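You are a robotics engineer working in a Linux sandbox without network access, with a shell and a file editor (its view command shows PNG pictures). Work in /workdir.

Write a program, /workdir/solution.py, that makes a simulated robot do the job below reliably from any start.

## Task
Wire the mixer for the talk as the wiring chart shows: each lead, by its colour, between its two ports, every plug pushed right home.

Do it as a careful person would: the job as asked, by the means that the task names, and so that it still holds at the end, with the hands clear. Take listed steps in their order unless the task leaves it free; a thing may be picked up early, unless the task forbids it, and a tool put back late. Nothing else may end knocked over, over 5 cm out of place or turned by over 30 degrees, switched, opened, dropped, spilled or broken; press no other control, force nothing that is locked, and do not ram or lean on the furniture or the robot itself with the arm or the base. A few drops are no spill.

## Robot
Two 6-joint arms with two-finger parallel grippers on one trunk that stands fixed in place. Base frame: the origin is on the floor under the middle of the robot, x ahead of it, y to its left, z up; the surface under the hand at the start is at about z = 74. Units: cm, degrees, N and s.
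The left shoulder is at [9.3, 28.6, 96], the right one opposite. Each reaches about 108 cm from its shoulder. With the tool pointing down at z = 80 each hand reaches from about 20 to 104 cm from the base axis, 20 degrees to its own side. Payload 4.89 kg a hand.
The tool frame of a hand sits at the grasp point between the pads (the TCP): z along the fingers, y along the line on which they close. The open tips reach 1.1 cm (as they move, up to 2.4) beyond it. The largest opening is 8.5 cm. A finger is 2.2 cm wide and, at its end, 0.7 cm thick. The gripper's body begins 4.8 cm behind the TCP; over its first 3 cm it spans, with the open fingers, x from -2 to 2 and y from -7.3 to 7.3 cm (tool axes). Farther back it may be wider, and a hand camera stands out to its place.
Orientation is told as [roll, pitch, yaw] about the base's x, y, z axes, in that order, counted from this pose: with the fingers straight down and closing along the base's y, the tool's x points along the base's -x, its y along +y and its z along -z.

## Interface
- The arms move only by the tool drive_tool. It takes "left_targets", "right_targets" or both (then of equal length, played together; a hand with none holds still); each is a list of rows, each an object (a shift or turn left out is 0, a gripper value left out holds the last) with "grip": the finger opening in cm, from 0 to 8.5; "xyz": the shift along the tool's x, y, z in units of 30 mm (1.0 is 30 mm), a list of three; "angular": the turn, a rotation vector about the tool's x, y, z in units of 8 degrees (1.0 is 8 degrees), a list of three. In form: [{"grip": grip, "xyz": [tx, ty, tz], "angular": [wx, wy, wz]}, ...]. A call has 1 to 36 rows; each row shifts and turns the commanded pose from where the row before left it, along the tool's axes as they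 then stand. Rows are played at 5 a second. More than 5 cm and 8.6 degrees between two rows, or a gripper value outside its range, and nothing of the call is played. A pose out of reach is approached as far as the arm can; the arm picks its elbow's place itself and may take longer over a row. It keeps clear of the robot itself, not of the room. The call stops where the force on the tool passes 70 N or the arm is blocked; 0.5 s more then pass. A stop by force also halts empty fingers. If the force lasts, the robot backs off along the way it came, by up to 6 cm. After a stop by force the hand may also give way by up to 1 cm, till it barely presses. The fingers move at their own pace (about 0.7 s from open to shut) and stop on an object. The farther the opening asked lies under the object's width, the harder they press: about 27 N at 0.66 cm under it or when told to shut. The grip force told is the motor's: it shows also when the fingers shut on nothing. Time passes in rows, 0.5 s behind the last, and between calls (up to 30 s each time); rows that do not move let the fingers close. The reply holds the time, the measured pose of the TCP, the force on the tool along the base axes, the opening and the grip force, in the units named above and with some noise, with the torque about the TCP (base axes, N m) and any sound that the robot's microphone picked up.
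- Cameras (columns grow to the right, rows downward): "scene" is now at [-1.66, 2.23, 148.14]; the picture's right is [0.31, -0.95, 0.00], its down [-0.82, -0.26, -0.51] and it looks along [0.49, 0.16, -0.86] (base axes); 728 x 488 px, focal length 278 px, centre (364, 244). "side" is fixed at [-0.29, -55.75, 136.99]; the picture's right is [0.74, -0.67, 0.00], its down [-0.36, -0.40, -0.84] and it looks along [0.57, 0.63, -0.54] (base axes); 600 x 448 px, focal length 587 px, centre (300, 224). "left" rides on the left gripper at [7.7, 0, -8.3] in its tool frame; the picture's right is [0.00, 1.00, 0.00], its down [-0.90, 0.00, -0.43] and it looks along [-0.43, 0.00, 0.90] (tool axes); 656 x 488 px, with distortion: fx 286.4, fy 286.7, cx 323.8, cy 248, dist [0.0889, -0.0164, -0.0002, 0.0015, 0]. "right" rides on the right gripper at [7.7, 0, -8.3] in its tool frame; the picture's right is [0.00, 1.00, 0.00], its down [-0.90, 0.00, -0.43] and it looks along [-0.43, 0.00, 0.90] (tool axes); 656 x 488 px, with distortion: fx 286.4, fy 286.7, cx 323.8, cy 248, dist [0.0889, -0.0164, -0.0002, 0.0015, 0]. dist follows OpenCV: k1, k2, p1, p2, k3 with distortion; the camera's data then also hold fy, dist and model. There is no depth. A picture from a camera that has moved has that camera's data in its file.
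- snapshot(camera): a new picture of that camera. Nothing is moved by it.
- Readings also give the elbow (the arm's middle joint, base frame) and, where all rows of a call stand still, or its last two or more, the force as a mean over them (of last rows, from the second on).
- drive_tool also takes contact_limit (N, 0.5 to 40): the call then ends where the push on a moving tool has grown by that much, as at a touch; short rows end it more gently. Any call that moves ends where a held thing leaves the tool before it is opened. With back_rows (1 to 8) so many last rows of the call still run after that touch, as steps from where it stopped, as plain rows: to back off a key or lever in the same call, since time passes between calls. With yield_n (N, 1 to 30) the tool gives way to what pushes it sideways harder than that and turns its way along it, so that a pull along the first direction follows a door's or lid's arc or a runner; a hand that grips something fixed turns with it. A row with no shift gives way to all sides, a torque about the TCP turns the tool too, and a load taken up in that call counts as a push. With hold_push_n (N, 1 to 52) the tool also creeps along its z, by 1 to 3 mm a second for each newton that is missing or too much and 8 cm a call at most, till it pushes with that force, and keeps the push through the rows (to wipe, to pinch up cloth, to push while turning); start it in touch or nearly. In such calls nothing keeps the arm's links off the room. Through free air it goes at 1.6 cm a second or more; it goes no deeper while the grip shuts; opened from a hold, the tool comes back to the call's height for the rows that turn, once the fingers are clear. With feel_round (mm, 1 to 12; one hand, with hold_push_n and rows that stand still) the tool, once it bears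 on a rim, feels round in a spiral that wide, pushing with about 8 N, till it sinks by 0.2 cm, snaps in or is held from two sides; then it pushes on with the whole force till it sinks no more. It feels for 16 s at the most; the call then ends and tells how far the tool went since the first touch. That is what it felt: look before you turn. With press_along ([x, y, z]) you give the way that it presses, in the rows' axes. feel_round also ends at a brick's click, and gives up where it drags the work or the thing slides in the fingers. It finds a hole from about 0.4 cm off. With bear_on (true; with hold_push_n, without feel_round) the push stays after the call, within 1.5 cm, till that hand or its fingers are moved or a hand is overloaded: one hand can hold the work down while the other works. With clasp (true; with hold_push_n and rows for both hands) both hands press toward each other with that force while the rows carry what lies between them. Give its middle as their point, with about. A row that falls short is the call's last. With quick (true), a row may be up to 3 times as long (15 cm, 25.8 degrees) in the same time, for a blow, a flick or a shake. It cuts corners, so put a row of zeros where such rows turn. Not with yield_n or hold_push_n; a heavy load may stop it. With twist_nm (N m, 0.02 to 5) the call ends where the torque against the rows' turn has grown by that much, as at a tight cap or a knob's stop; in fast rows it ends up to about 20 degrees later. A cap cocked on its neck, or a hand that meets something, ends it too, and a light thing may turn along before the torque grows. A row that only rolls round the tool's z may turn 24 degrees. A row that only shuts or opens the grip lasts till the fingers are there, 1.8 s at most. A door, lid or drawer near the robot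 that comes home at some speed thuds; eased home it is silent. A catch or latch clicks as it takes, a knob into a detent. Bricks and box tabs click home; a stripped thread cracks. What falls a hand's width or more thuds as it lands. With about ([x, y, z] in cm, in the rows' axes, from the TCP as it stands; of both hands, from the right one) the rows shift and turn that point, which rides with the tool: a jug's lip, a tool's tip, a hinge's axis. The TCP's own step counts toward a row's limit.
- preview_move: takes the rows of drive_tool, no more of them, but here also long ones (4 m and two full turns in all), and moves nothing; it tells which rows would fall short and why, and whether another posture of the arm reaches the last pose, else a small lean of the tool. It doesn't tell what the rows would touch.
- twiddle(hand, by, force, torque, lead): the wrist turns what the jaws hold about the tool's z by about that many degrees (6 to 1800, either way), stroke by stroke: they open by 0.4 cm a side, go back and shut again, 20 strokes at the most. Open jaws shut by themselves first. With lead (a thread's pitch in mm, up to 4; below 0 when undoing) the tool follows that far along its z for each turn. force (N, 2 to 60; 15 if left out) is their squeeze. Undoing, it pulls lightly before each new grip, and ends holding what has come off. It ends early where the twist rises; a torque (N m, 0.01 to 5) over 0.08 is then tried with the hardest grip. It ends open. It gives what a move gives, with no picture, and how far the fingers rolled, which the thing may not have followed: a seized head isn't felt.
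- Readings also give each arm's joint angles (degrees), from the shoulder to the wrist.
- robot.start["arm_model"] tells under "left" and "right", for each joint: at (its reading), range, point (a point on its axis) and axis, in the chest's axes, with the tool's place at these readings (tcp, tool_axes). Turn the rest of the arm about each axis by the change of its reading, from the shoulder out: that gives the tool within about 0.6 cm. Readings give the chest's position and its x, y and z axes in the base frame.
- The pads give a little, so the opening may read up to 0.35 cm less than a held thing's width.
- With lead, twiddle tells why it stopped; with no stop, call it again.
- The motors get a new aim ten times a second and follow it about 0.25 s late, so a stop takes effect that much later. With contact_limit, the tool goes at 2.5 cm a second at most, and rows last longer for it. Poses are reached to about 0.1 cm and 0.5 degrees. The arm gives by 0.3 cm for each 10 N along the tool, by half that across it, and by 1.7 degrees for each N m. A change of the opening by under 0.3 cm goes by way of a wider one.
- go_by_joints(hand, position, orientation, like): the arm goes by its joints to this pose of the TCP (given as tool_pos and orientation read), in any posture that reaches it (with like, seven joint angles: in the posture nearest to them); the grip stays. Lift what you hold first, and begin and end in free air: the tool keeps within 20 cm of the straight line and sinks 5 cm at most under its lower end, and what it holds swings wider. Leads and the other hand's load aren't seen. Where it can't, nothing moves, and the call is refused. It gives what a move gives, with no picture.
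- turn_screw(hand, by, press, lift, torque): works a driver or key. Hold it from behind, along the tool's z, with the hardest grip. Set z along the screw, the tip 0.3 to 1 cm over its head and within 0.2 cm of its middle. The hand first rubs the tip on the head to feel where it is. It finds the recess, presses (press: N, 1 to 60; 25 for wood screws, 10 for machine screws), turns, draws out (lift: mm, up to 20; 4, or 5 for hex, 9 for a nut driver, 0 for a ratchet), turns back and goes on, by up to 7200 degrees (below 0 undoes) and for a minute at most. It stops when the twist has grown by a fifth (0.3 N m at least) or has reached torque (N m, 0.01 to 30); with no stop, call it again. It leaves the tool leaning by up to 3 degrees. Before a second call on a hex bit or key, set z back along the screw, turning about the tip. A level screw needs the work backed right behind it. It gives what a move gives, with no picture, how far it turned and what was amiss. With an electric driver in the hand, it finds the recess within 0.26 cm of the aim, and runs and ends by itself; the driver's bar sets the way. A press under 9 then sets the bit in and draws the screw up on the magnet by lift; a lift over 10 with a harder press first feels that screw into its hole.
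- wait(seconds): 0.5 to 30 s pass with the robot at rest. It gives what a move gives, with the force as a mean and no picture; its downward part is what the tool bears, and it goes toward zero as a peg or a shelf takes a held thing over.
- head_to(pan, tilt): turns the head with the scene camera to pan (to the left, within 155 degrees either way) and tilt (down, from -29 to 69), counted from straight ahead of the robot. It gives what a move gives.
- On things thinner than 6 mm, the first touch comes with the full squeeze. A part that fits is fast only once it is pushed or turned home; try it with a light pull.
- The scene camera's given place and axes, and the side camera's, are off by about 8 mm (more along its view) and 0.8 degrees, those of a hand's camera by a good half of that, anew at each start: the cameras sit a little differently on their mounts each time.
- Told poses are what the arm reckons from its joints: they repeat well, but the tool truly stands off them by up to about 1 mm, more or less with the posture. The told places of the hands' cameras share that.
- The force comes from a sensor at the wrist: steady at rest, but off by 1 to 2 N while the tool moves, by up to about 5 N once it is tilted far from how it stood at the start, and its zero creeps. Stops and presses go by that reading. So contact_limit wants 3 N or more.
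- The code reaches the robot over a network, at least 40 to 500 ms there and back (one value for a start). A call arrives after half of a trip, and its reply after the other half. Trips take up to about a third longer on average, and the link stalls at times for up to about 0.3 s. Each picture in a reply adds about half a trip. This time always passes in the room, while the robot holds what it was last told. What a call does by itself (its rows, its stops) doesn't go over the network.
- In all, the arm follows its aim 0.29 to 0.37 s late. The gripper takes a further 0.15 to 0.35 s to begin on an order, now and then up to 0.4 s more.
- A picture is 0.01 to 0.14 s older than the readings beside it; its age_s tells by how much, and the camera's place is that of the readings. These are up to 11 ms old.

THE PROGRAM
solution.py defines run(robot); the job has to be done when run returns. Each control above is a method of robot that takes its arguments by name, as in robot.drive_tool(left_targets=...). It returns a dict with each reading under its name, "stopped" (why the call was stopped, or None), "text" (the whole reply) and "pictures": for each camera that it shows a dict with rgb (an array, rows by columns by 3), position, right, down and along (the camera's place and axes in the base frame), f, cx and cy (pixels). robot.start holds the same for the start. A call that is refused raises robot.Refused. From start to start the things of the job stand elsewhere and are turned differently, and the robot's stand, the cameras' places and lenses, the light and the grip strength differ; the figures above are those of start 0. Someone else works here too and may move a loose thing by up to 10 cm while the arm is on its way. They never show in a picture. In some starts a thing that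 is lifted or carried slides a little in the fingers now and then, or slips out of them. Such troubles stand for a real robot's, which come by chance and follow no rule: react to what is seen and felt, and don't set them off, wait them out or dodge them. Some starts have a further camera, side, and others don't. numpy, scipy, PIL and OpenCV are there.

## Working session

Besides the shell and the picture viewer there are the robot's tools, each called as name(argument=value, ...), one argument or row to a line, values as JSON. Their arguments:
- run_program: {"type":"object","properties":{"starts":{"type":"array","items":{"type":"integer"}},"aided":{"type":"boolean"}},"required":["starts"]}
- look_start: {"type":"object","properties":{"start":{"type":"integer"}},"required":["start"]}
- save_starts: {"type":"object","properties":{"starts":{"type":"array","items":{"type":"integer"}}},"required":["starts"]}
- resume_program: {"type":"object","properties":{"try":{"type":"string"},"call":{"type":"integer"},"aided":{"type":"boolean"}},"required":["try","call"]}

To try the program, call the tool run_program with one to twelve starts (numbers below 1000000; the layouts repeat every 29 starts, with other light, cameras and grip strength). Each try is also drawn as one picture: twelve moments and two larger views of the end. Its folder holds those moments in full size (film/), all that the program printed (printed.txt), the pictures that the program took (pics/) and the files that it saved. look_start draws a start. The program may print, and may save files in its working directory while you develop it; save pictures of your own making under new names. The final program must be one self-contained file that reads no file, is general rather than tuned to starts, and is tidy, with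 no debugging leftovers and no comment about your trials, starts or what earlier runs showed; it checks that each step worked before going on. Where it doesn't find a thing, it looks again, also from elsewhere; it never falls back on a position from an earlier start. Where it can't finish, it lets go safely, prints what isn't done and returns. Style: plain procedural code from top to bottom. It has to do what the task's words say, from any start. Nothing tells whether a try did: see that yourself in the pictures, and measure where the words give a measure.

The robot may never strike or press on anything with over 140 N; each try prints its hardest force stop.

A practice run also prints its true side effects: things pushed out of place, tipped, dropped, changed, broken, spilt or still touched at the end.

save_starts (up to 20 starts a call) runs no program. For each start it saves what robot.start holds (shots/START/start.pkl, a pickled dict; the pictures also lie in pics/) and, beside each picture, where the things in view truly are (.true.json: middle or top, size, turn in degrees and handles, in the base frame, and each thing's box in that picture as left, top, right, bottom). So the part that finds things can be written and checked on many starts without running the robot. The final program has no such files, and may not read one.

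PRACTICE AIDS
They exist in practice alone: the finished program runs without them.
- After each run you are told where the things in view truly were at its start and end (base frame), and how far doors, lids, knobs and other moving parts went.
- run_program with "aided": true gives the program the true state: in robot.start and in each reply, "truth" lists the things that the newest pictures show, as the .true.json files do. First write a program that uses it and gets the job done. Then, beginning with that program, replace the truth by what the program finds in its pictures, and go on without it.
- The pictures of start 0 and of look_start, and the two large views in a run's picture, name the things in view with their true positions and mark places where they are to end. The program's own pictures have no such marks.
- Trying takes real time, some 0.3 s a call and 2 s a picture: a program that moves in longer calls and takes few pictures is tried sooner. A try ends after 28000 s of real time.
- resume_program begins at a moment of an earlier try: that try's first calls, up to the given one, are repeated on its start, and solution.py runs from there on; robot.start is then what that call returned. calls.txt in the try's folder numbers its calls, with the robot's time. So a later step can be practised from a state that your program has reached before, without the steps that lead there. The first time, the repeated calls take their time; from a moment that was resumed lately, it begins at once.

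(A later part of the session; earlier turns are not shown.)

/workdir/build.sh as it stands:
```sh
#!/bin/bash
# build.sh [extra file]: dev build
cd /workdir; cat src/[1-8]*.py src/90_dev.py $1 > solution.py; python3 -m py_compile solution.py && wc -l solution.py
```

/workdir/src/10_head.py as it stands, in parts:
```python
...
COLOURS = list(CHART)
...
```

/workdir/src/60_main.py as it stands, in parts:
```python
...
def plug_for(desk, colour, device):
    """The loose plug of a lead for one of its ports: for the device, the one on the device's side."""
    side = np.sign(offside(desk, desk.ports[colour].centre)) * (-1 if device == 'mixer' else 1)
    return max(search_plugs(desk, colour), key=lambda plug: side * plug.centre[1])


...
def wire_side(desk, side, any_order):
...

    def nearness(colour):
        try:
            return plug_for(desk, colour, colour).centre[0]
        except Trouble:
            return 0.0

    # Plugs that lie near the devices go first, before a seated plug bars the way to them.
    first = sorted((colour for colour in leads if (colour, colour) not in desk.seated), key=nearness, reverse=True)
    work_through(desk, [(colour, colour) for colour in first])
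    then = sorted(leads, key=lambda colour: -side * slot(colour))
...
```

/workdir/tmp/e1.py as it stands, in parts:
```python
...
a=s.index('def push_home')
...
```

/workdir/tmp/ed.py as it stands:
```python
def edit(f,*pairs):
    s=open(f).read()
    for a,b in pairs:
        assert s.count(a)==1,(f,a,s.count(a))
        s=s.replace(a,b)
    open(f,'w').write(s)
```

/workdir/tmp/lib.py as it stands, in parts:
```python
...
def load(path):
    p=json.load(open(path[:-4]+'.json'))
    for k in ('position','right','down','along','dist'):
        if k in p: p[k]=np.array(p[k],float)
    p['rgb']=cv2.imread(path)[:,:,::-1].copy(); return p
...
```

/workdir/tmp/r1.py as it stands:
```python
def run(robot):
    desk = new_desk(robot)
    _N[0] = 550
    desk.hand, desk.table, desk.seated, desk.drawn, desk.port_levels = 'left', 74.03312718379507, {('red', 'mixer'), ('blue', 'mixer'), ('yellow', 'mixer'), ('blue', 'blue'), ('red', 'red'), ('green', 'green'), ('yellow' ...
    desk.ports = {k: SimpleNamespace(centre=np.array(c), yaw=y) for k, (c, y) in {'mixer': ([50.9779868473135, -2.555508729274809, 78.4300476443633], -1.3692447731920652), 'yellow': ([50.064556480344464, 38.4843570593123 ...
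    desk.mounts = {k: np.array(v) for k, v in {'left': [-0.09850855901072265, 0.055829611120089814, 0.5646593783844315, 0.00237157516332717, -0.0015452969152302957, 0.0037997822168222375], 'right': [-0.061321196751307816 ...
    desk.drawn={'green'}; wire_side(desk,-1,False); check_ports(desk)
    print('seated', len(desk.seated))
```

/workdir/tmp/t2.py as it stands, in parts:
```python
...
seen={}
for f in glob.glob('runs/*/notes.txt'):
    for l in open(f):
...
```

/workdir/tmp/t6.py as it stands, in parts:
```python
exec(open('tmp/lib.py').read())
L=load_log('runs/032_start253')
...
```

```bash
cd /workdir && cat > tmp/t7.py <<'E'
exec(open('tmp/lib.py').read())
seen={}
for f in sorted(glob.glob('runs/*/notes.txt')):
    for l in open(f):
        if "{'mixer': ([" in l:
            seen[int(f.split('start')[1].split('/')[0])%29]=eval(l[l.index('{'):])
for k in sorted(seen):
    P={}
    for f in glob.glob(f'shots/{k}/pics/*.true.json'):
        d=json.load(open(f)); ts=[v for v in d.values() if isinstance(v,list)][0]
        for t in ts:
            if t['name'].endswith('plug'): P.setdefault(t['name'].split()[0],set()).add(tuple(t['centre']))
    P={c:np.array(sorted(p,key=lambda q:q[1])) for c,p in P.items()}
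    mx=seen[k]['mixer'][0][0]
    def cross(a,b):
        y=np.linspace(max(P[a][0,1],P[b][0,1]),min(P[a][1,1],P[b][1,1]),20)
        d=np.interp(y,P[a][:,1],P[a][:,0])-np.interp(y,P[b][:,1],P[b][:,0])
        return d.min()<0.5 and d.max()>-0.5
    print(k,round(mx),{c[0]:(mx-P[c][:,0]).round().astype(int).tolist() for c in COLOURS},[a[0]+b[0] for i,a in enumerate(COLOURS) for b in COLOURS[i+1:] if cross(a,b)])
E
python3 tmp/t7.py
```

```text
0 56 {'y': [10, 6], 'r': [26, 16], 'b': [5, 4], 'g': [18, 21], 'w': [12, 25]} ['rg', 'rw', 'gw']
1 59 {'y': [9, 8], 'r': [18, 18], 'b': [4, 4], 'g': [25, 15], 'w': [6, 12]} ['yw', 'rg']
2 61 {'y': [9, 19], 'r': [27, 15], 'b': [4, 5], 'g': [8, 18], 'w': [12, 16]} ['yr', 'yw', 'gw']
3 60 {'y': [10, 9], 'r': [21, 25], 'b': [4, 4], 'g': [22, 18], 'w': [14, 12]} []
4 49 {'y': [8, 7], 'r': [24, 24], 'b': [2, 2], 'g': [12, 16], 'w': [15, 18]} []
5 49 {'y': [11, 10], 'r': [23, 21], 'b': [3, 3], 'g': [8, 19], 'w': [7, 6]} []
6 59 {'y': [8, 6], 'r': [24, 22], 'b': [5, 2], 'g': [18, 18], 'w': [8, 12]} []
7 56 {'y': [10, 11], 'r': [13, 24], 'b': [5, 5], 'g': [22, 18], 'w': [14, 14]} ['rg']
8 60 {'y': [9, 9], 'r': [22, 25], 'b': [3, 4], 'g': [19, 17], 'w': [9, 13]} []
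9 55 {'y': [8, 8], 'r': [23, 27], 'b': [8, 3], 'g': [18, 16], 'w': [14, 20]} ['gw']
10 61 {'y': [11, 16], 'r': [27, 26], 'b': [8, 7], 'g': [18, 31], 'w': [22, 17]} ['rg', 'gw']
11 55 {'y': [18, 8], 'r': [29, 25], 'b': [5, 5], 'g': [21, 18], 'w': [12, 16]} ['yw']
12 48 {'y': [2, 5], 'r': [22, 17], 'b': [2, 4], 'g': [14, 22], 'w': [8, 9]} ['yb', 'rg']
13 60 {'y': [3, -6], 'r': [23, 28], 'b': [6, 8], 'g': [18, 17], 'w': [11, 13]} []
14 56 {'y': [10, 10], 'r': [28, 26], 'b': [6, 5], 'g': [12, 7], 'w': [17, 21]} ['yg']
15 50 {'y': [3, 9], 'r': [26, 14], 'b': [9, 5], 'g': [21, 19], 'w': [21, 14]} ['yb', 'rg']
16 54 {'y': [9, 12], 'r': [27, 21], 'b': [8, 3], 'g': [16, 18], 'w': [14, 6]} ['yw']
17 59 {'y': [14, 9], 'r': [24, 16], 'b': [4, 4], 'g': [17, 16], 'w': [9, 14]} ['yw']
18 59 {'y': [11, 6], 'r': [19, 25], 'b': [5, 5], 'g': [22, 18], 'w': [15, 14]} ['rg']
19 58 {'y': [13, 8], 'r': [26, 21], 'b': [8, 2], 'g': [20, 15], 'w': [12, 12]} ['yw']
20 51 {'y': [12, 6], 'r': [23, 14], 'b': [10, 6], 'g': [18, 16], 'w': [9, 15]} ['yw', 'bw']
21 51 {'y': [7, 6], 'r': [14, 22], 'b': [10, 11], 'g': [15, 16], 'w': [24, 15]} ['rw', 'gw']
22 60 {'y': [11, 6], 'r': [22, 26], 'b': [8, 5], 'g': [19, 23], 'w': [15, 20]} []
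23 61 {'y': [8, 10], 'r': [22, 22], 'b': [11, 6], 'g': [18, 21], 'w': [15, 17]} ['yb']
24 51 {'y': [13, 10], 'r': [12, 25], 'b': [5, 4], 'g': [19, 21], 'w': [8, 13]} ['yw', 'rg']
25 49 {'y': [8, 9], 'r': [26, 21], 'b': [4, 5], 'g': [9, 16], 'w': [14, 6]} ['yw', 'gw']
26 54 {'y': [6, 8], 'r': [23, 13], 'b': [2, 2], 'g': [7, 16], 'w': [6, 12]} []
27 60 {'y': [12, 14], 'r': [20, 28], 'b': [4, 5], 'g': [25, 19], 'w': [15, 7]} ['yw', 'rg']
28 52 {'y': [7, 6], 'r': [23, 21], 'b': [6, 3], 'g': [16, 17], 'w': [10, 10]} []
```

```bash
cd /workdir && python3 - <<'E'
exec(open('tmp/ed.py').read())
edit('src/60_main.py',('''    def nearness(colour):
        try:
            return plug_for(desk, colour, colour).centre[0]
        except Trouble:
            return 0.0

    # Plugs that lie near the devices go first, before a seated plug bars the way to them.
    first = sorted((colour for colour in leads if (colour, colour) not in desk.seated), key=nearness, reverse=True)
''','''    def turn(colour):
        try:
            distance = desk.ports['mixer'].centre[0] - plug_for(desk, colour, colour).centre[0]
        except Trouble:
            return np.inf
        return -distance if distance > 22.5 and desk.seated else distance

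    # Plugs near the devices go first, before a seated plug bars the way to them. Where leads are
    # to be drawn out, a plug near the table's edge goes before these, so that it isn't swept over.
    first = sorted((colour for colour in leads if (colour, colour) not in desk.seated), key=turn)
'''))
E
./build.sh
```

```text
1530 solution.py
```

run_program(
  starts=[282,232,233,234,235,236,237,238,239,240,241,242],
)

```text
start 282: the program ran to its end; ended at 1232 s after 732 calls; force stops 0; side effects: none; picture: runs/034_start282/film.png
truly, at the start (base frame, cm): yellow lead middle [44.8, 10.5, 74.3]; yellow plug middle [44.7, 36.8, 74.6], turned 18.0 degrees; yellow plug middle [43.7, -15.8, 74.6], turned -3.0 degrees; red lead middle [33.1, -12.3, 74.3]; red plug middle [28.8, 14.8, 74.7], turned 0.0 degrees; red plug middle [37.2, -39.4, 74.7], turned -134.0 degrees; blue lead middle [42.0, -5.1, 74.3]; blue plug middle [40.2, 22.1, 74.7], turned -148.0 degrees; blue plug middle [41.0, -32.4, 74.7], turned -11.0 degrees; green lead middle [35.5, 9.1, 74.3]; green plug middle [35.1, 36.3, 74.7], turned -172.0 degrees; green plug middle [35.7, -18.1, 74.7], turned -2.0 degrees; white lead middle [35.9, -4.7, 74.4]; white plug middle [36.0, 20.0, 74.6], turned 22.0 degrees; white plug middle [26.8, -28.9, 74.6], turned 169.0 degrees; host microphone middle [55.1, 27.5, 84.6], turned -83.0 degrees
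truly, at the end (base frame, cm): yellow lead middle [37.8, 20.5, 75.8]; yellow plug middle [48.5, 38.1, 78.3], turned -10.0 degrees; yellow plug middle [49.4, 6.4, 78.3], turned 154.0 degrees; red lead middle [36.3, 13.2, 75.7]; red plug middle [49.6, 26.8, 78.3], turned 51.0 degrees; red plug middle [50.3, 1.9, 78.3], turned -140.0 degrees; blue lead middle [36.9, 0.9, 75.6]; blue plug middle [47.5, 15.4, 78.3], turned 64.0 degrees; blue plug middle [50.2, -2.6, 78.3], turned 112.0 degrees; green lead middle [35.1, -13.5, 75.9]; green plug middle [50.1, -7.1, 78.3], turned -92.0 degrees; green plug middle [49.3, -21.8, 78.3], turned -159.0 degrees; white lead middle [35.6, -24.1, 76.2]; white plug middle [49.2, -11.6, 78.3], turned 89.0 degrees; white plug middle [47.8, -36.5, 78.3], turned -94.0 degrees; label middle [39.8, -80.0, 81.5], turned -90.0 degrees
red lead: the fingers came down on something at the red plug
All five leads are wired as the chart shows.

start 232: the program ran to its end; ended at 1105 s after 705 calls; force stops 0; side effects: none; picture: runs/034_start232/film.png
truly, at the start (base frame, cm): yellow lead middle [47.7, 22.1, 74.3]; yellow plug middle [49.3, 48.4, 74.6], turned 172.0 degrees; yellow plug middle [46.0, -4.2, 74.6], turned 4.0 degrees; red lead middle [33.2, 17.8, 74.4]; red plug middle [39.9, 44.3, 74.7], turned 26.0 degrees; red plug middle [29.3, -9.2, 74.7], turned -175.0 degrees; blue lead middle [50.7, 12.6, 74.3]; blue plug middle [51.1, 40.0, 74.7], turned -160.0 degrees; blue plug middle [50.1, -14.8, 74.7], turned -6.0 degrees; green lead middle [36.5, 15.2, 74.3]; green plug middle [35.0, 41.3, 74.7], turned -34.0 degrees; green plug middle [37.1, -11.4, 74.7], turned 167.0 degrees; white lead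 middle [37.3, 10.5, 74.3]; white plug middle [30.8, 36.1, 74.6], turned -163.0 degrees; white plug middle [43.1, -15.3, 74.6], turned -165.0 degrees; host microphone middle [60.7, 37.8, 84.6], turned -84.0 degrees
truly, at the end (base frame, cm): yellow lead middle [41.9, 31.3, 75.9]; yellow plug middle [53.4, 48.0, 78.3], turned 5.0 degrees; yellow plug middle [53.6, 16.7, 78.3], turned -123.0 degrees; red lead middle [41.2, 24.8, 75.9]; red plug middle [55.1, 37.2, 78.3], turned -67.0 degrees; red plug middle [54.7, 12.2, 78.3], turned -120.0 degrees; blue lead middle [43.0, 14.6, 75.6]; blue plug middle [53.7, 26.0, 78.3], turned 75.0 degrees; blue plug middle [55.0, 7.8, 78.3], turned -88.0 degrees; green lead middle [40.4, -5.1, 75.8]; green plug middle [55.1, 3.3, 78.3], turned -88.0 degrees; green plug middle [54.5, -11.9, 78.3], turned -160.0 degrees; white lead middle [41.6, -15.7, 76.1]; white plug middle [54.5, -1.3, 78.3], turned -88.0 degrees; white plug middle [53.8, -27.1, 78.3], turned -118.0 degrees; label middle [44.8, -70.0, 81.5], turned -90.0 degrees
All five leads are wired as the chart shows.

start 233: the program ran to its end; ended at 1044 s after 653 calls; force stops 0; side effects: none; picture: runs/034_start233/film.png
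truly, at the start (base frame, cm): yellow lead middle [51.7, 5.0, 74.3]; yellow plug middle [51.0, 31.0, 74.6], turned -16.0 degrees; yellow plug middle [49.4, -20.9, 74.6], turned -81.0 degrees; red lead middle [41.1, 3.6, 74.3]; red plug middle [40.2, 30.6, 74.7], turned -168.0 degrees; red plug middle [40.2, -23.4, 74.7], turned -136.0 degrees; blue lead middle [54.7, 6.1, 74.3]; blue plug middle [54.2, 33.5, 74.7], turned -159.0 degrees; blue plug middle [55.1, -21.3, 74.7], turned -4.0 degrees; green lead middle [39.0, 7.1, 74.3]; green plug middle [43.8, 33.4, 74.7], turned -164.0 degrees; green plug middle [34.0, -19.5, 74.7], turned -92.0 degrees; white lead middle [49.5, -5.3, 74.3]; white plug middle [46.5, 20.9, 74.6], turned -175.0 degrees; white plug middle [52.2, -31.6, 74.6], turned -38.0 degrees; video camera middle [63.4, -37.8, 80.3], turned -89.0 degrees
truly, at the end (base frame, cm): yellow lead middle [46.5, 23.1, 76.0]; yellow plug middle [57.7, 39.5, 78.3], turned -17.0 degrees; yellow plug middle [58.5, 7.7, 78.3], turned -139.0 degrees; red lead middle [45.9, 17.8, 75.9]; red plug middle [59.8, 29.5, 78.3], turned -51.0 degrees; red plug middle [58.8, 3.1, 78.3], turned -133.0 degrees; blue lead middle [44.1, 6.8, 75.7]; blue plug middle [57.4, 17.6, 78.3], turned -87.0 degrees; blue plug middle [58.2, -1.4, 78.3], turned -99.0 degrees; green lead middle [44.8, -13.5, 75.9]; green plug middle [57.5, -5.8, 78.3], turned 81.0 degrees; green plug middle [60.5, -22.0, 78.3], turned -173.0 degrees; white lead middle [44.1, -23.9, 76.2]; white plug middle [56.0, -10.1, 78.3], turned 81.0 degrees; white plug middle [57.0, -35.2, 78.3], turned -118.0 degrees; label middle [49.8, -80.0, 81.5], turned -90.0 degrees
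All five leads are wired as the chart shows.

start 234: the program ran to its end; ended at 1416 s after 917 calls; force stops 0; side effects: none; picture: runs/034_start234/film.png
truly, at the start (base frame, cm): yellow lead middle [47.0, 1.4, 74.4]; yellow plug middle [41.8, 27.2, 74.6], turned -73.0 degrees; yellow plug middle [52.2, -24.2, 74.6], turned -68.0 degrees; red lead middle [39.9, 9.3, 74.3]; red plug middle [45.5, 36.2, 74.7], turned -179.0 degrees; red plug middle [34.4, -17.5, 74.7], turned 81.0 degrees; blue lead middle [56.5, 3.7, 74.3]; blue plug middle [56.0, 31.1, 74.7], turned -158.0 degrees; blue plug middle [56.8, -23.7, 74.7], turned -4.0 degrees; green lead middle [47.2, -9.1, 74.3]; green plug middle [42.7, 17.8, 74.7], turned 5.0 degrees; green plug middle [52.6, -35.9, 74.7], turned -179.0 degrees; white lead middle [44.7, -7.2, 74.3]; white plug middle [45.1, 19.1, 74.6], turned 174.0 degrees; white plug middle [48.5, -32.2, 74.6], turned 29.0 degrees; host microphone middle [63.7, 32.2, 84.6], turned -97.0 degrees
truly, at the end (base frame, cm): yellow lead middle [49.2, 19.2, 75.9]; yellow plug middle [55.1, 39.9, 78.3], turned -53.0 degrees; yellow plug middle [59.3, 11.9, 78.3], turned -111.0 degrees; red lead middle [48.7, 17.3, 75.7]; red plug middle [58.1, 32.9, 78.3], turned 44.0 degrees; red plug middle [60.4, 7.5, 78.3], turned 124.0 degrees; blue lead middle [50.5, 8.0, 76.0]; blue plug middle [59.4, 21.3, 78.3], turned 91.0 degrees; blue plug middle [60.4, 3.0, 78.3], turned 120.0 degrees; green lead middle [46.8, -10.8, 76.4]; green plug middle [60.4, -1.5, 78.3], turned -18.0 degrees; green plug middle [60.5, -17.0, 78.3], turned 90.0 degrees; white lead middle [46.2, -19.6, 76.2]; white plug middle [59.6, -6.0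, 78.3], turned 155.0 degrees; white plug middle [58.2, -31.9, 78.3], turned -126.0 degrees; label middle [49.8, -75.0, 81.5], turned -90.0 degrees
blue lead: the blue plug does not lie where it can be taken
blue lead: the blue plug and its cable lie out of reach of the fingers
blue lead: the blue plug does not lie where it can be taken
blue lead: the blue plug and its cable lie out of reach of the fingers
blue lead: the blue plug does not lie where it can be taken
blue lead: the blue plug and its cable lie out of reach of the fingers
green lead: the green lead is caught
green lead: the fingers did not shut on the green lead alone
green lead: the fingers came down on something at the green plug
All five leads are wired as the chart shows.

start 235: the program ran to its end; ended at 1143 s after 654 calls; force stops 0; side effects: none; picture: runs/034_start235/film.png
truly, at the start (base frame, cm): yellow lead middle [49.8, 14.6, 74.3]; yellow plug middle [50.2, 41.0, 74.6], turned 175.0 degrees; yellow plug middle [49.3, -11.7, 74.6], turned 7.0 degrees; red lead middle [36.9, 11.2, 74.3]; red plug middle [34.5, 38.5, 74.7], turned -138.0 degrees; red plug middle [38.4, -16.2, 74.7], turned -141.0 degrees; blue lead middle [55.3, 3.0, 74.3]; blue plug middle [55.2, 30.4, 74.7], turned -157.0 degrees; blue plug middle [55.2, -24.4, 74.7], turned -6.0 degrees; green lead middle [40.0, -6.6, 74.3]; green plug middle [42.1, 20.8, 74.7], turned -176.0 degrees; green plug middle [37.9, -33.9, 74.7], turned -179.0 degrees; white lead middle [46.7, 3.5, 74.3]; white plug middle [47.9, 30.0, 74.6], turned -179.0 degrees; white plug middle [45.2, -23.1, 74.6], turned -176.0 degrees; host microphone middle [62.6, 32.8, 84.6], turned -88.0 degrees
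truly, at the end (base frame, cm): yellow lead middle [46.5, 27.2, 75.8]; yellow plug middle [58.6, 42.5, 78.3], turned -70.0 degrees; yellow plug middle [58.0, 12.8, 78.3], turned 176.0 degrees; red lead middle [44.2, 20.0, 75.8]; red plug middle [57.0, 32.6, 78.3], turned -60.0 degrees; red plug middle [59.0, 8.3, 78.3], turned 155.0 degrees; blue lead middle [45.8, 11.2, 75.7]; blue plug middle [60.4, 22.0, 78.3], turned -17.0 degrees; blue plug middle [59.0, 3.8, 78.3], turned -152.0 degrees; green lead middle [45.1, -9.4, 75.8]; green plug middle [59.1, -0.7, 78.3], turned 48.0 degrees; green plug middle [60.0, -16.3, 78.3], turned 126.0 degrees; white lead middle [45.6, -18.8, 76.2]; white plug middle [58.3, -5.2, 78.3], turned -146.0 degrees; white plug middle [58.6, -31.0, 78.3], turned -108.0 degrees; label middle [49.8, -75.0, 81.5], turned -90.0 degrees
blue lead: the blue plug does not lie where it can be taken
All five leads are wired as the chart shows.

start 236: the program ran to its end; ended at 1191 s after 735 calls; force stops 0; side effects: none; picture: runs/034_start236/film.png
truly, at the start (base frame, cm): yellow lead middle [42.0, -7.7, 74.3]; yellow plug middle [42.4, 18.6, 74.6], turned 175.0 degrees; yellow plug middle [41.5, -34.1, 74.6], turned 7.0 degrees; red lead middle [25.2, -14.7, 74.3]; red plug middle [25.0, 12.7, 74.7], turned -146.0 degrees; red plug middle [25.3, -42.1, 74.7], turned -72.0 degrees; blue lead middle [47.2, -5.2, 74.3]; blue plug middle [47.0, 22.2, 74.7], turned -158.0 degrees; blue plug middle [47.3, -32.6, 74.7], turned -5.0 degrees; green lead middle [35.5, -19.9, 74.3]; green plug middle [33.6, 7.4, 74.7], turned -165.0 degrees; green plug middle [37.2, -47.3, 74.7], turned -168.0 degrees; white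 lead middle [33.0, -6.3, 74.3]; white plug middle [31.6, 20.2, 74.6], turned -174.0 degrees; white plug middle [34.3, -32.9, 74.6], turned -171.0 degrees; guest microphone middle [54.1, 11.4, 84.6], turned -83.0 degrees
truly, at the end (base frame, cm): yellow lead middle [34.3, 13.1, 75.7]; yellow plug middle [43.7, 31.2, 78.2], turned 29.0 degrees; yellow plug middle [47.1, 1.3, 78.3], turned 159.0 degrees; red lead middle [35.9, 10.0, 76.0]; red plug middle [50.3, 23.0, 78.3], turned 31.0 degrees; red plug middle [48.4, -3.1, 78.3], turned 144.0 degrees; blue lead middle [35.2, -1.7, 75.6]; blue plug middle [48.6, 10.7, 78.3], turned 48.0 degrees; blue plug middle [48.6, -7.6, 78.3], turned -88.0 degrees; green lead middle [34.3, -19.7, 76.9]; green plug middle [48.8, -12.1, 78.3], turned -168.0 degrees; green plug middle [49.3, -26.7, 78.3], turned 155.0 degrees; white lead middle [35.9, -29.8, 75.9]; white plug middle [48.2, -16.6, 78.3], turned -87.0 degrees; white plug middle [49.0, -42.1, 78.3], turned -175.0 degrees; label middle [39.8, -85.0, 81.5], turned -90.0 degrees
All five leads are wired as the chart shows.

start 237: the program ran to its end; ended at 1571 s after 894 calls; force stops 0; side effects: none; picture: runs/034_start237/film.png
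truly, at the start (base frame, cm): yellow lead middle [40.2, 19.7, 74.3]; yellow plug middle [39.1, 46.0, 74.6], turned 155.0 degrees; yellow plug middle [38.3, -6.4, 74.6], turned -12.0 degrees; red lead middle [27.4, 6.2, 74.3]; red plug middle [28.8, 33.5, 74.7], turned -154.0 degrees; red plug middle [26.0, -21.2, 74.7], turned -115.0 degrees; blue lead middle [46.1, 12.7, 74.3]; blue plug middle [46.1, 40.1, 74.7], turned -159.0 degrees; blue plug middle [46.0, -14.7, 74.7], turned -5.0 degrees; green lead middle [35.7, -3.6, 74.3]; green plug middle [29.9, 23.2, 74.7], turned -157.0 degrees; green plug middle [41.4, -30.4, 74.7], turned -157.0 degrees; white lead middle [42.8, 5.2, 74.3]; white plug middle [43.2, 31.8, 74.6], turned -177.0 degrees; white plug middle [42.2, -21.4, 74.6], turned 178.0 degrees; headphone amplifier middle [54.4, -12.9, 78.5], turned -92.0 degrees
truly, at the end (base frame, cm): yellow lead middle [36.1, 30.1, 75.8]; yellow plug middle [48.2, 46.9, 78.3], turned 61.0 degrees; yellow plug middle [47.3, 16.5, 78.3], turned -145.0 degrees; red lead middle [34.9, 25.0, 75.9]; red plug middle [48.1, 37.4, 78.3], turned 99.0 degrees; red plug middle [48.6, 12.1, 78.3], turned 124.0 degrees; blue lead middle [35.5, 14.5, 75.8]; blue plug middle [49.4, 26.4, 78.3], turned -90.0 degrees; blue plug middle [48.8, 7.6, 78.3], turned 117.0 degrees; green lead middle [40.3, -12.2, 76.8]; green plug middle [49.0, 3.1, 78.3], turned 93.0 degrees; green plug middle [49.0, -12.7, 78.3], turned 133.0 degrees; white lead middle [35.6, -13.7, 76.3]; white plug middle [48.4, -1.5, 78.3], turned -88.0 degrees; white plug middle [47.8, -26.3, 78.3], turned -100.0 degrees; label middle [39.8, -70.0, 81.5], turned -90.0 degrees
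blue lead: the blue plug does not lie where it can be taken
blue lead: the blue plug and its cable lie out of reach of the fingers
blue lead: the blue plug is not to be seen from close by
blue lead: the blue plug and its cable lie out of reach of the fingers
blue lead: the blue plug is not to be seen from close by
blue lead: the blue plug and its cable lie out of reach of the fingers
green lead: the fingers did not shut on the green lead alone
green lead: the green lead is caught
All five leads are wired as the chart shows.

start 238: the program ran to its end; ended at 916 s after 600 calls; force stops 0; side effects: none; picture: runs/034_start238/film.png
truly, at the start (base frame, cm): yellow lead middle [51.9, -9.0, 74.3]; yellow plug middle [52.9, 17.3, 74.6], turned 174.0 degrees; yellow plug middle [50.8, -35.4, 74.6], turned 5.0 degrees; red lead middle [35.6, -11.2, 74.3]; red plug middle [36.4, 16.2, 74.7], turned -148.0 degrees; red plug middle [34.8, -38.6, 74.7], turned -74.0 degrees; blue lead middle [55.2, -1.1, 74.3]; blue plug middle [56.2, 26.3, 74.7], turned -161.0 degrees; blue plug middle [54.0, -28.5, 74.7], turned -7.0 degrees; green lead middle [40.3, -6.1, 74.3]; green plug middle [40.4, 21.2, 74.7], turned -169.0 degrees; green plug middle [40.2, -33.6, 74.7], turned -172.0 degrees; white lead middle [48.2, -21.5, 74.3]; white plug middle [46.1, 5.0, 74.6], turned -172.0 degrees; white plug middle [50.3, -48.0, 74.6], turned -169.0 degrees; guest microphone middle [66.0, 12.0, 84.6], turned -90.0 degrees
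truly, at the end (base frame, cm): yellow lead middle [45.9, 17.5, 75.7]; yellow plug middle [57.6, 31.9, 78.2], turned 9.0 degrees; yellow plug middle [58.0, 2.8, 78.3], turned -100.0 degrees; red lead middle [45.7, 11.5, 75.9]; red plug middle [60.4, 23.0, 78.3], turned -60.0 degrees; red plug middle [58.5, -1.8, 78.3], turned -151.0 degrees; blue lead middle [45.5, 2.2, 75.7]; blue plug middle [60.4, 12.0, 78.3], turned 59.0 degrees; blue plug middle [58.0, -6.2, 78.3], turned -97.0 degrees; green lead middle [44.8, -19.1, 75.8]; green plug middle [57.5, -10.7, 78.3], turned 33.0 degrees; green plug middle [60.5, -27.0, 78.3], turned -88.0 degrees; white lead middle [44.2, -28.7, 76.5]; white plug middle [56.2, -15.1, 78.3], turned 84.0 degrees; white plug middle [57.0, -40.1, 78.3], turned -135.0 degrees; label middle [49.8, -85.0, 81.5], turned -90.0 degrees
All five leads are wired as the chart shows.

start 239: the program ran to its end; ended at 1325 s after 830 calls; force stops 0; side effects: none; picture: runs/034_start239/film.png
truly, at the start (base frame, cm): yellow lead middle [45.4, 4.5, 74.3]; yellow plug middle [45.0, 30.9, 74.6], turned 176.0 degrees; yellow plug middle [45.6, -21.9, 74.6], turned 8.0 degrees; red lead middle [37.3, -6.9, 74.3]; red plug middle [32.2, 19.9, 74.7], turned -127.0 degrees; red plug middle [42.6, -33.7, 74.7], turned -106.0 degrees; blue lead middle [51.0, 5.5, 74.3]; blue plug middle [50.9, 32.9, 74.7], turned -159.0 degrees; blue plug middle [50.9, -21.9, 74.7], turned -5.0 degrees; green lead middle [37.2, 0.1, 74.3]; green plug middle [37.9, 26.4, 74.7], turned -143.0 degrees; green plug middle [34.1, -25.8, 74.7], turned -163.0 degrees; white lead middle [42.2, 1.8, 74.3]; white plug middle [41.8, 28.4,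 74.6], turned -177.0 degrees; white plug middle [42.5, -24.8, 74.6], turned -176.0 degrees; host microphone middle [60.3, 32.2, 84.6], turned -94.0 degrees
truly, at the end (base frame, cm): yellow lead middle [40.1, 25.1, 75.8]; yellow plug middle [48.2, 43.3, 78.3], turned -40.0 degrees; yellow plug middle [54.4, 12.0, 78.3], turned -159.0 degrees; red lead middle [41.4, 20.2, 75.8]; red plug middle [54.6, 32.6, 78.3], turned -70.0 degrees; red plug middle [55.4, 7.5, 78.3], turned -156.0 degrees; blue lead middle [42.6, 8.7, 75.6]; blue plug middle [55.4, 22.2, 78.3], turned 18.0 degrees; blue plug middle [55.4, 3.0, 78.3], turned -90.0 degrees; green lead middle [40.1, -8.9, 77.6]; green plug middle [55.5, -1.5, 78.3], turned 90.0 degrees; green plug middle [53.5, -15.8, 78.3], turned -106.0 degrees; white lead middle [40.7, -16.8, 76.3]; white plug middle [54.7, -6.0, 78.3], turned -90.0 degrees; white plug middle [52.5, -29.7, 78.3], turned -101.0 degrees; label middle [44.8, -75.0, 81.5], turned -90.0 degrees
white lead: the white plug did not go home
white lead: the fingers came down on something at the white plug
white lead: the white plug does not lie where it can be taken
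All five leads are wired as the chart shows.

start 240: the program ran to its end; ended at 1210 s after 759 calls; force stops 0; side effects: none; picture: runs/034_start240/film.png
truly, at the start (base frame, cm): yellow lead middle [50.8, 6.0, 74.3]; yellow plug middle [50.6, 32.3, 74.6], turned 176.0 degrees; yellow plug middle [50.7, -20.4, 74.6], turned 8.0 degrees; red lead middle [36.3, 10.2, 74.3]; red plug middle [35.1, 37.6, 74.7], turned -144.0 degrees; red plug middle [37.4, -17.2, 74.7], turned -70.0 degrees; blue lead middle [55.9, 2.5, 74.3]; blue plug middle [55.5, 29.9, 74.7], turned -158.0 degrees; blue plug middle [56.2, -24.9, 74.7], turned -4.0 degrees; green lead middle [42.0, -2.4, 74.3]; green plug middle [43.1, 25.0, 74.7], turned -172.0 degrees; green plug middle [40.8, -29.8, 74.7], turned -174.0 degrees; white lead middle [48.5, -1.1, 74.3]; white plug middle [46.7, 25.4, 74.6], turned -173.0 degrees; white plug middle [50.2, -27.7, 74.6], turned -170.0 degrees; guest microphone middle [65.0, 21.6, 84.6], turned -78.0 degrees
truly, at the end (base frame, cm): yellow lead middle [43.6, 23.7, 75.8]; yellow plug middle [51.8, 41.7, 78.3], turned -122.0 degrees; yellow plug middle [58.3, 12.1, 78.3], turned -135.0 degrees; red lead middle [46.2, 21.0, 75.9]; red plug middle [60.4, 33.0, 78.3], turned -54.0 degrees; red plug middle [59.2, 7.6, 78.3], turned 141.0 degrees; blue lead middle [45.6, 8.2, 75.8]; blue plug middle [59.5, 20.4, 78.3], turned 10.0 degrees; blue plug middle [59.0, 3.1, 78.3], turned -174.0 degrees; green lead middle [44.8, -8.7, 76.0]; green plug middle [58.9, -1.4, 78.3], turned 88.0 degrees; green plug middle [59.4, -15.7, 78.3], turned -131.0 degrees; white lead middle [45.4, -19.6, 76.3]; white plug middle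 [58.0, -5.9, 78.3], turned 89.0 degrees; white plug middle [58.3, -31.1, 78.3], turned -115.0 degrees; label middle [49.8, -75.0, 81.5], turned -90.0 degrees
blue lead: the blue plug did not go home
All five leads are wired as the chart shows.

start 241: the program ran to its end; ended at 1237 s after 683 calls; force stops 0; side effects: none; picture: runs/034_start241/film.png
truly, at the start (base frame, cm): yellow lead middle [46.7, 9.9, 74.3]; yellow plug middle [47.0, 36.3, 74.6], turned 175.0 degrees; yellow plug middle [46.3, -16.5, 74.6], turned 7.0 degrees; red lead middle [29.6, 7.9, 74.3]; red plug middle [28.1, 35.2, 74.7], turned 7.0 degrees; red plug middle [31.8, -19.5, 74.7], turned 22.0 degrees; blue lead middle [48.8, -10.6, 74.3]; blue plug middle [51.2, 16.7, 74.7], turned -164.0 degrees; blue plug middle [46.3, -37.8, 74.7], turned -10.0 degrees; green lead middle [34.0, -3.6, 74.3]; green plug middle [38.6, 22.7, 74.7], turned -114.0 degrees; green plug middle [36.2, -30.7, 74.7], turned 170.0 degrees; white lead middle [37.6, -4.6, 74.2]; white plug middle [34.5, 21.8, 74.6], turned 164.0 degrees; white plug middle [40.6, -31.1, 74.6], turned 139.0 degrees; headphone amplifier middle [59.3, -22.1, 78.5], turned -87.0 degrees
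truly, at the end (base frame, cm): yellow lead middle [41.4, 21.1, 75.8]; yellow plug middle [53.1, 36.3, 78.3], turned -17.0 degrees; yellow plug middle [53.9, 7.7, 78.3], turned 127.0 degrees; red lead middle [39.6, 15.6, 75.9]; red plug middle [52.3, 27.1, 78.3], turned 60.0 degrees; red plug middle [54.5, 3.1, 78.3], turned -132.0 degrees; blue lead middle [40.1, 5.8, 75.6]; blue plug middle [53.6, 16.7, 78.3], turned -55.0 degrees; blue plug middle [54.1, -1.4, 78.3], turned -95.0 degrees; green lead middle [39.6, -14.7, 76.1]; green plug middle [53.7, -5.8, 78.3], turned 84.0 degrees; green plug middle [53.8, -22.4, 78.3], turned -153.0 degrees; white lead middle [40.1, -23.2, 76.0]; white plug middle [52.5, -10.2, 78.3], turned -94.0 degrees; white plug middle [53.0, -35.9, 78.3], turned -142.0 degrees; label middle [44.8, -80.0, 81.5], turned -90.0 degrees
All five leads are wired as the chart shows.

start 242: the program ran to its end; ended at 1059 s after 686 calls; force stops 0; side effects: none; picture: runs/034_start242/film.png
truly, at the start (base frame, cm): yellow lead middle [47.6, 7.2, 74.3]; yellow plug middle [45.3, 33.4, 74.6], turned -169.0 degrees; yellow plug middle [49.8, -19.1, 74.6], turned 27.0 degrees; red lead middle [34.3, 5.1, 74.3]; red plug middle [34.6, 32.4, 74.7], turned -156.0 degrees; red plug middle [34.0, -22.3, 74.7], turned -122.0 degrees; blue lead middle [53.6, -10.6, 74.3]; blue plug middle [53.8, 16.8, 74.7], turned -159.0 degrees; blue plug middle [53.2, -38.0, 74.7], turned -6.0 degrees; green lead middle [37.1, -6.8, 74.3]; green plug middle [29.8, 19.6, 74.7], turned -109.0 degrees; green plug middle [43.0, -33.6, 74.7], turned -171.0 degrees; white lead middle [41.7, -4.7, 74.4]; white plug middle [44.2,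 21.8, 74.6], turned -179.0 degrees; white plug middle [39.2, -31.1, 74.6], turned -2.0 degrees; guest microphone middle [64.5, 16.5, 84.6], turned -91.0 degrees
truly, at the end (base frame, cm): yellow lead middle [46.8, 20.6, 75.9]; yellow plug middle [57.8, 37.3, 78.3], turned 60.0 degrees; yellow plug middle [59.4, 7.0, 78.3], turned 166.0 degrees; red lead middle [45.3, 13.9, 75.8]; red plug middle [57.5, 27.4, 78.3], turned 44.0 degrees; red plug middle [60.4, 2.5, 78.3], turned 125.0 degrees; blue lead middle [46.0, 4.8, 75.7]; blue plug middle [58.9, 16.6, 78.3], turned 55.0 degrees; blue plug middle [60.4, -2.0, 78.3], turned 145.0 degrees; green lead middle [44.9, -14.6, 75.7]; green plug middle [60.4, -6.5, 78.3], turned -90.0 degrees; green plug middle [58.3, -22.8, 78.3], turned -147.0 degrees; white lead middle [46.0, -22.8, 76.1]; white plug middle [59.6, -11.0, 78.3], turned -77.0 degrees; white plug middle [57.7, -35.9, 78.3], turned 92.0 degrees; label middle [49.8, -80.0, 81.5], turned -90.0 degrees
white lead: the fingers came down on something at the white plug
All five leads are wired as the chart shows.
```

```bash
cd /workdir && python3 tidy.py && wc solution.py && cat tidy.py && ls runs | tail -5
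```

```text
1465 lines False
 1465  9620 73415 solution.py
import glob,re
out=[]
for f in sorted(glob.glob('/workdir/src/[1-8]*.py')):
    for l in open(f):
        s=l.strip()
        if s.startswith(('note(','note_desk(','line.append(','line = []')): continue
        out.append(l)
src=''.join(out)
src=src.replace("""    stopped = move(desk, hold.hand, *route, step=step, contact_limit=5.0)
    if stopped:
""","""    stopped = move(desk, hold.hand, *route, step=step, contact_limit=5.0)
""").replace("stopped = move(desk, hold.hand, *route[1:], step=2.0, contact_limit=5.0)","move(desk, hold.hand, *route[1:], step=2.0, contact_limit=5.0)")
open('/workdir/solution.py','w').write(src)
compile(src,'solution.py','exec')
print(len(src.splitlines()),'lines', 'note' in src)
034_start239
034_start240
034_start241
034_start242
034_start282
```

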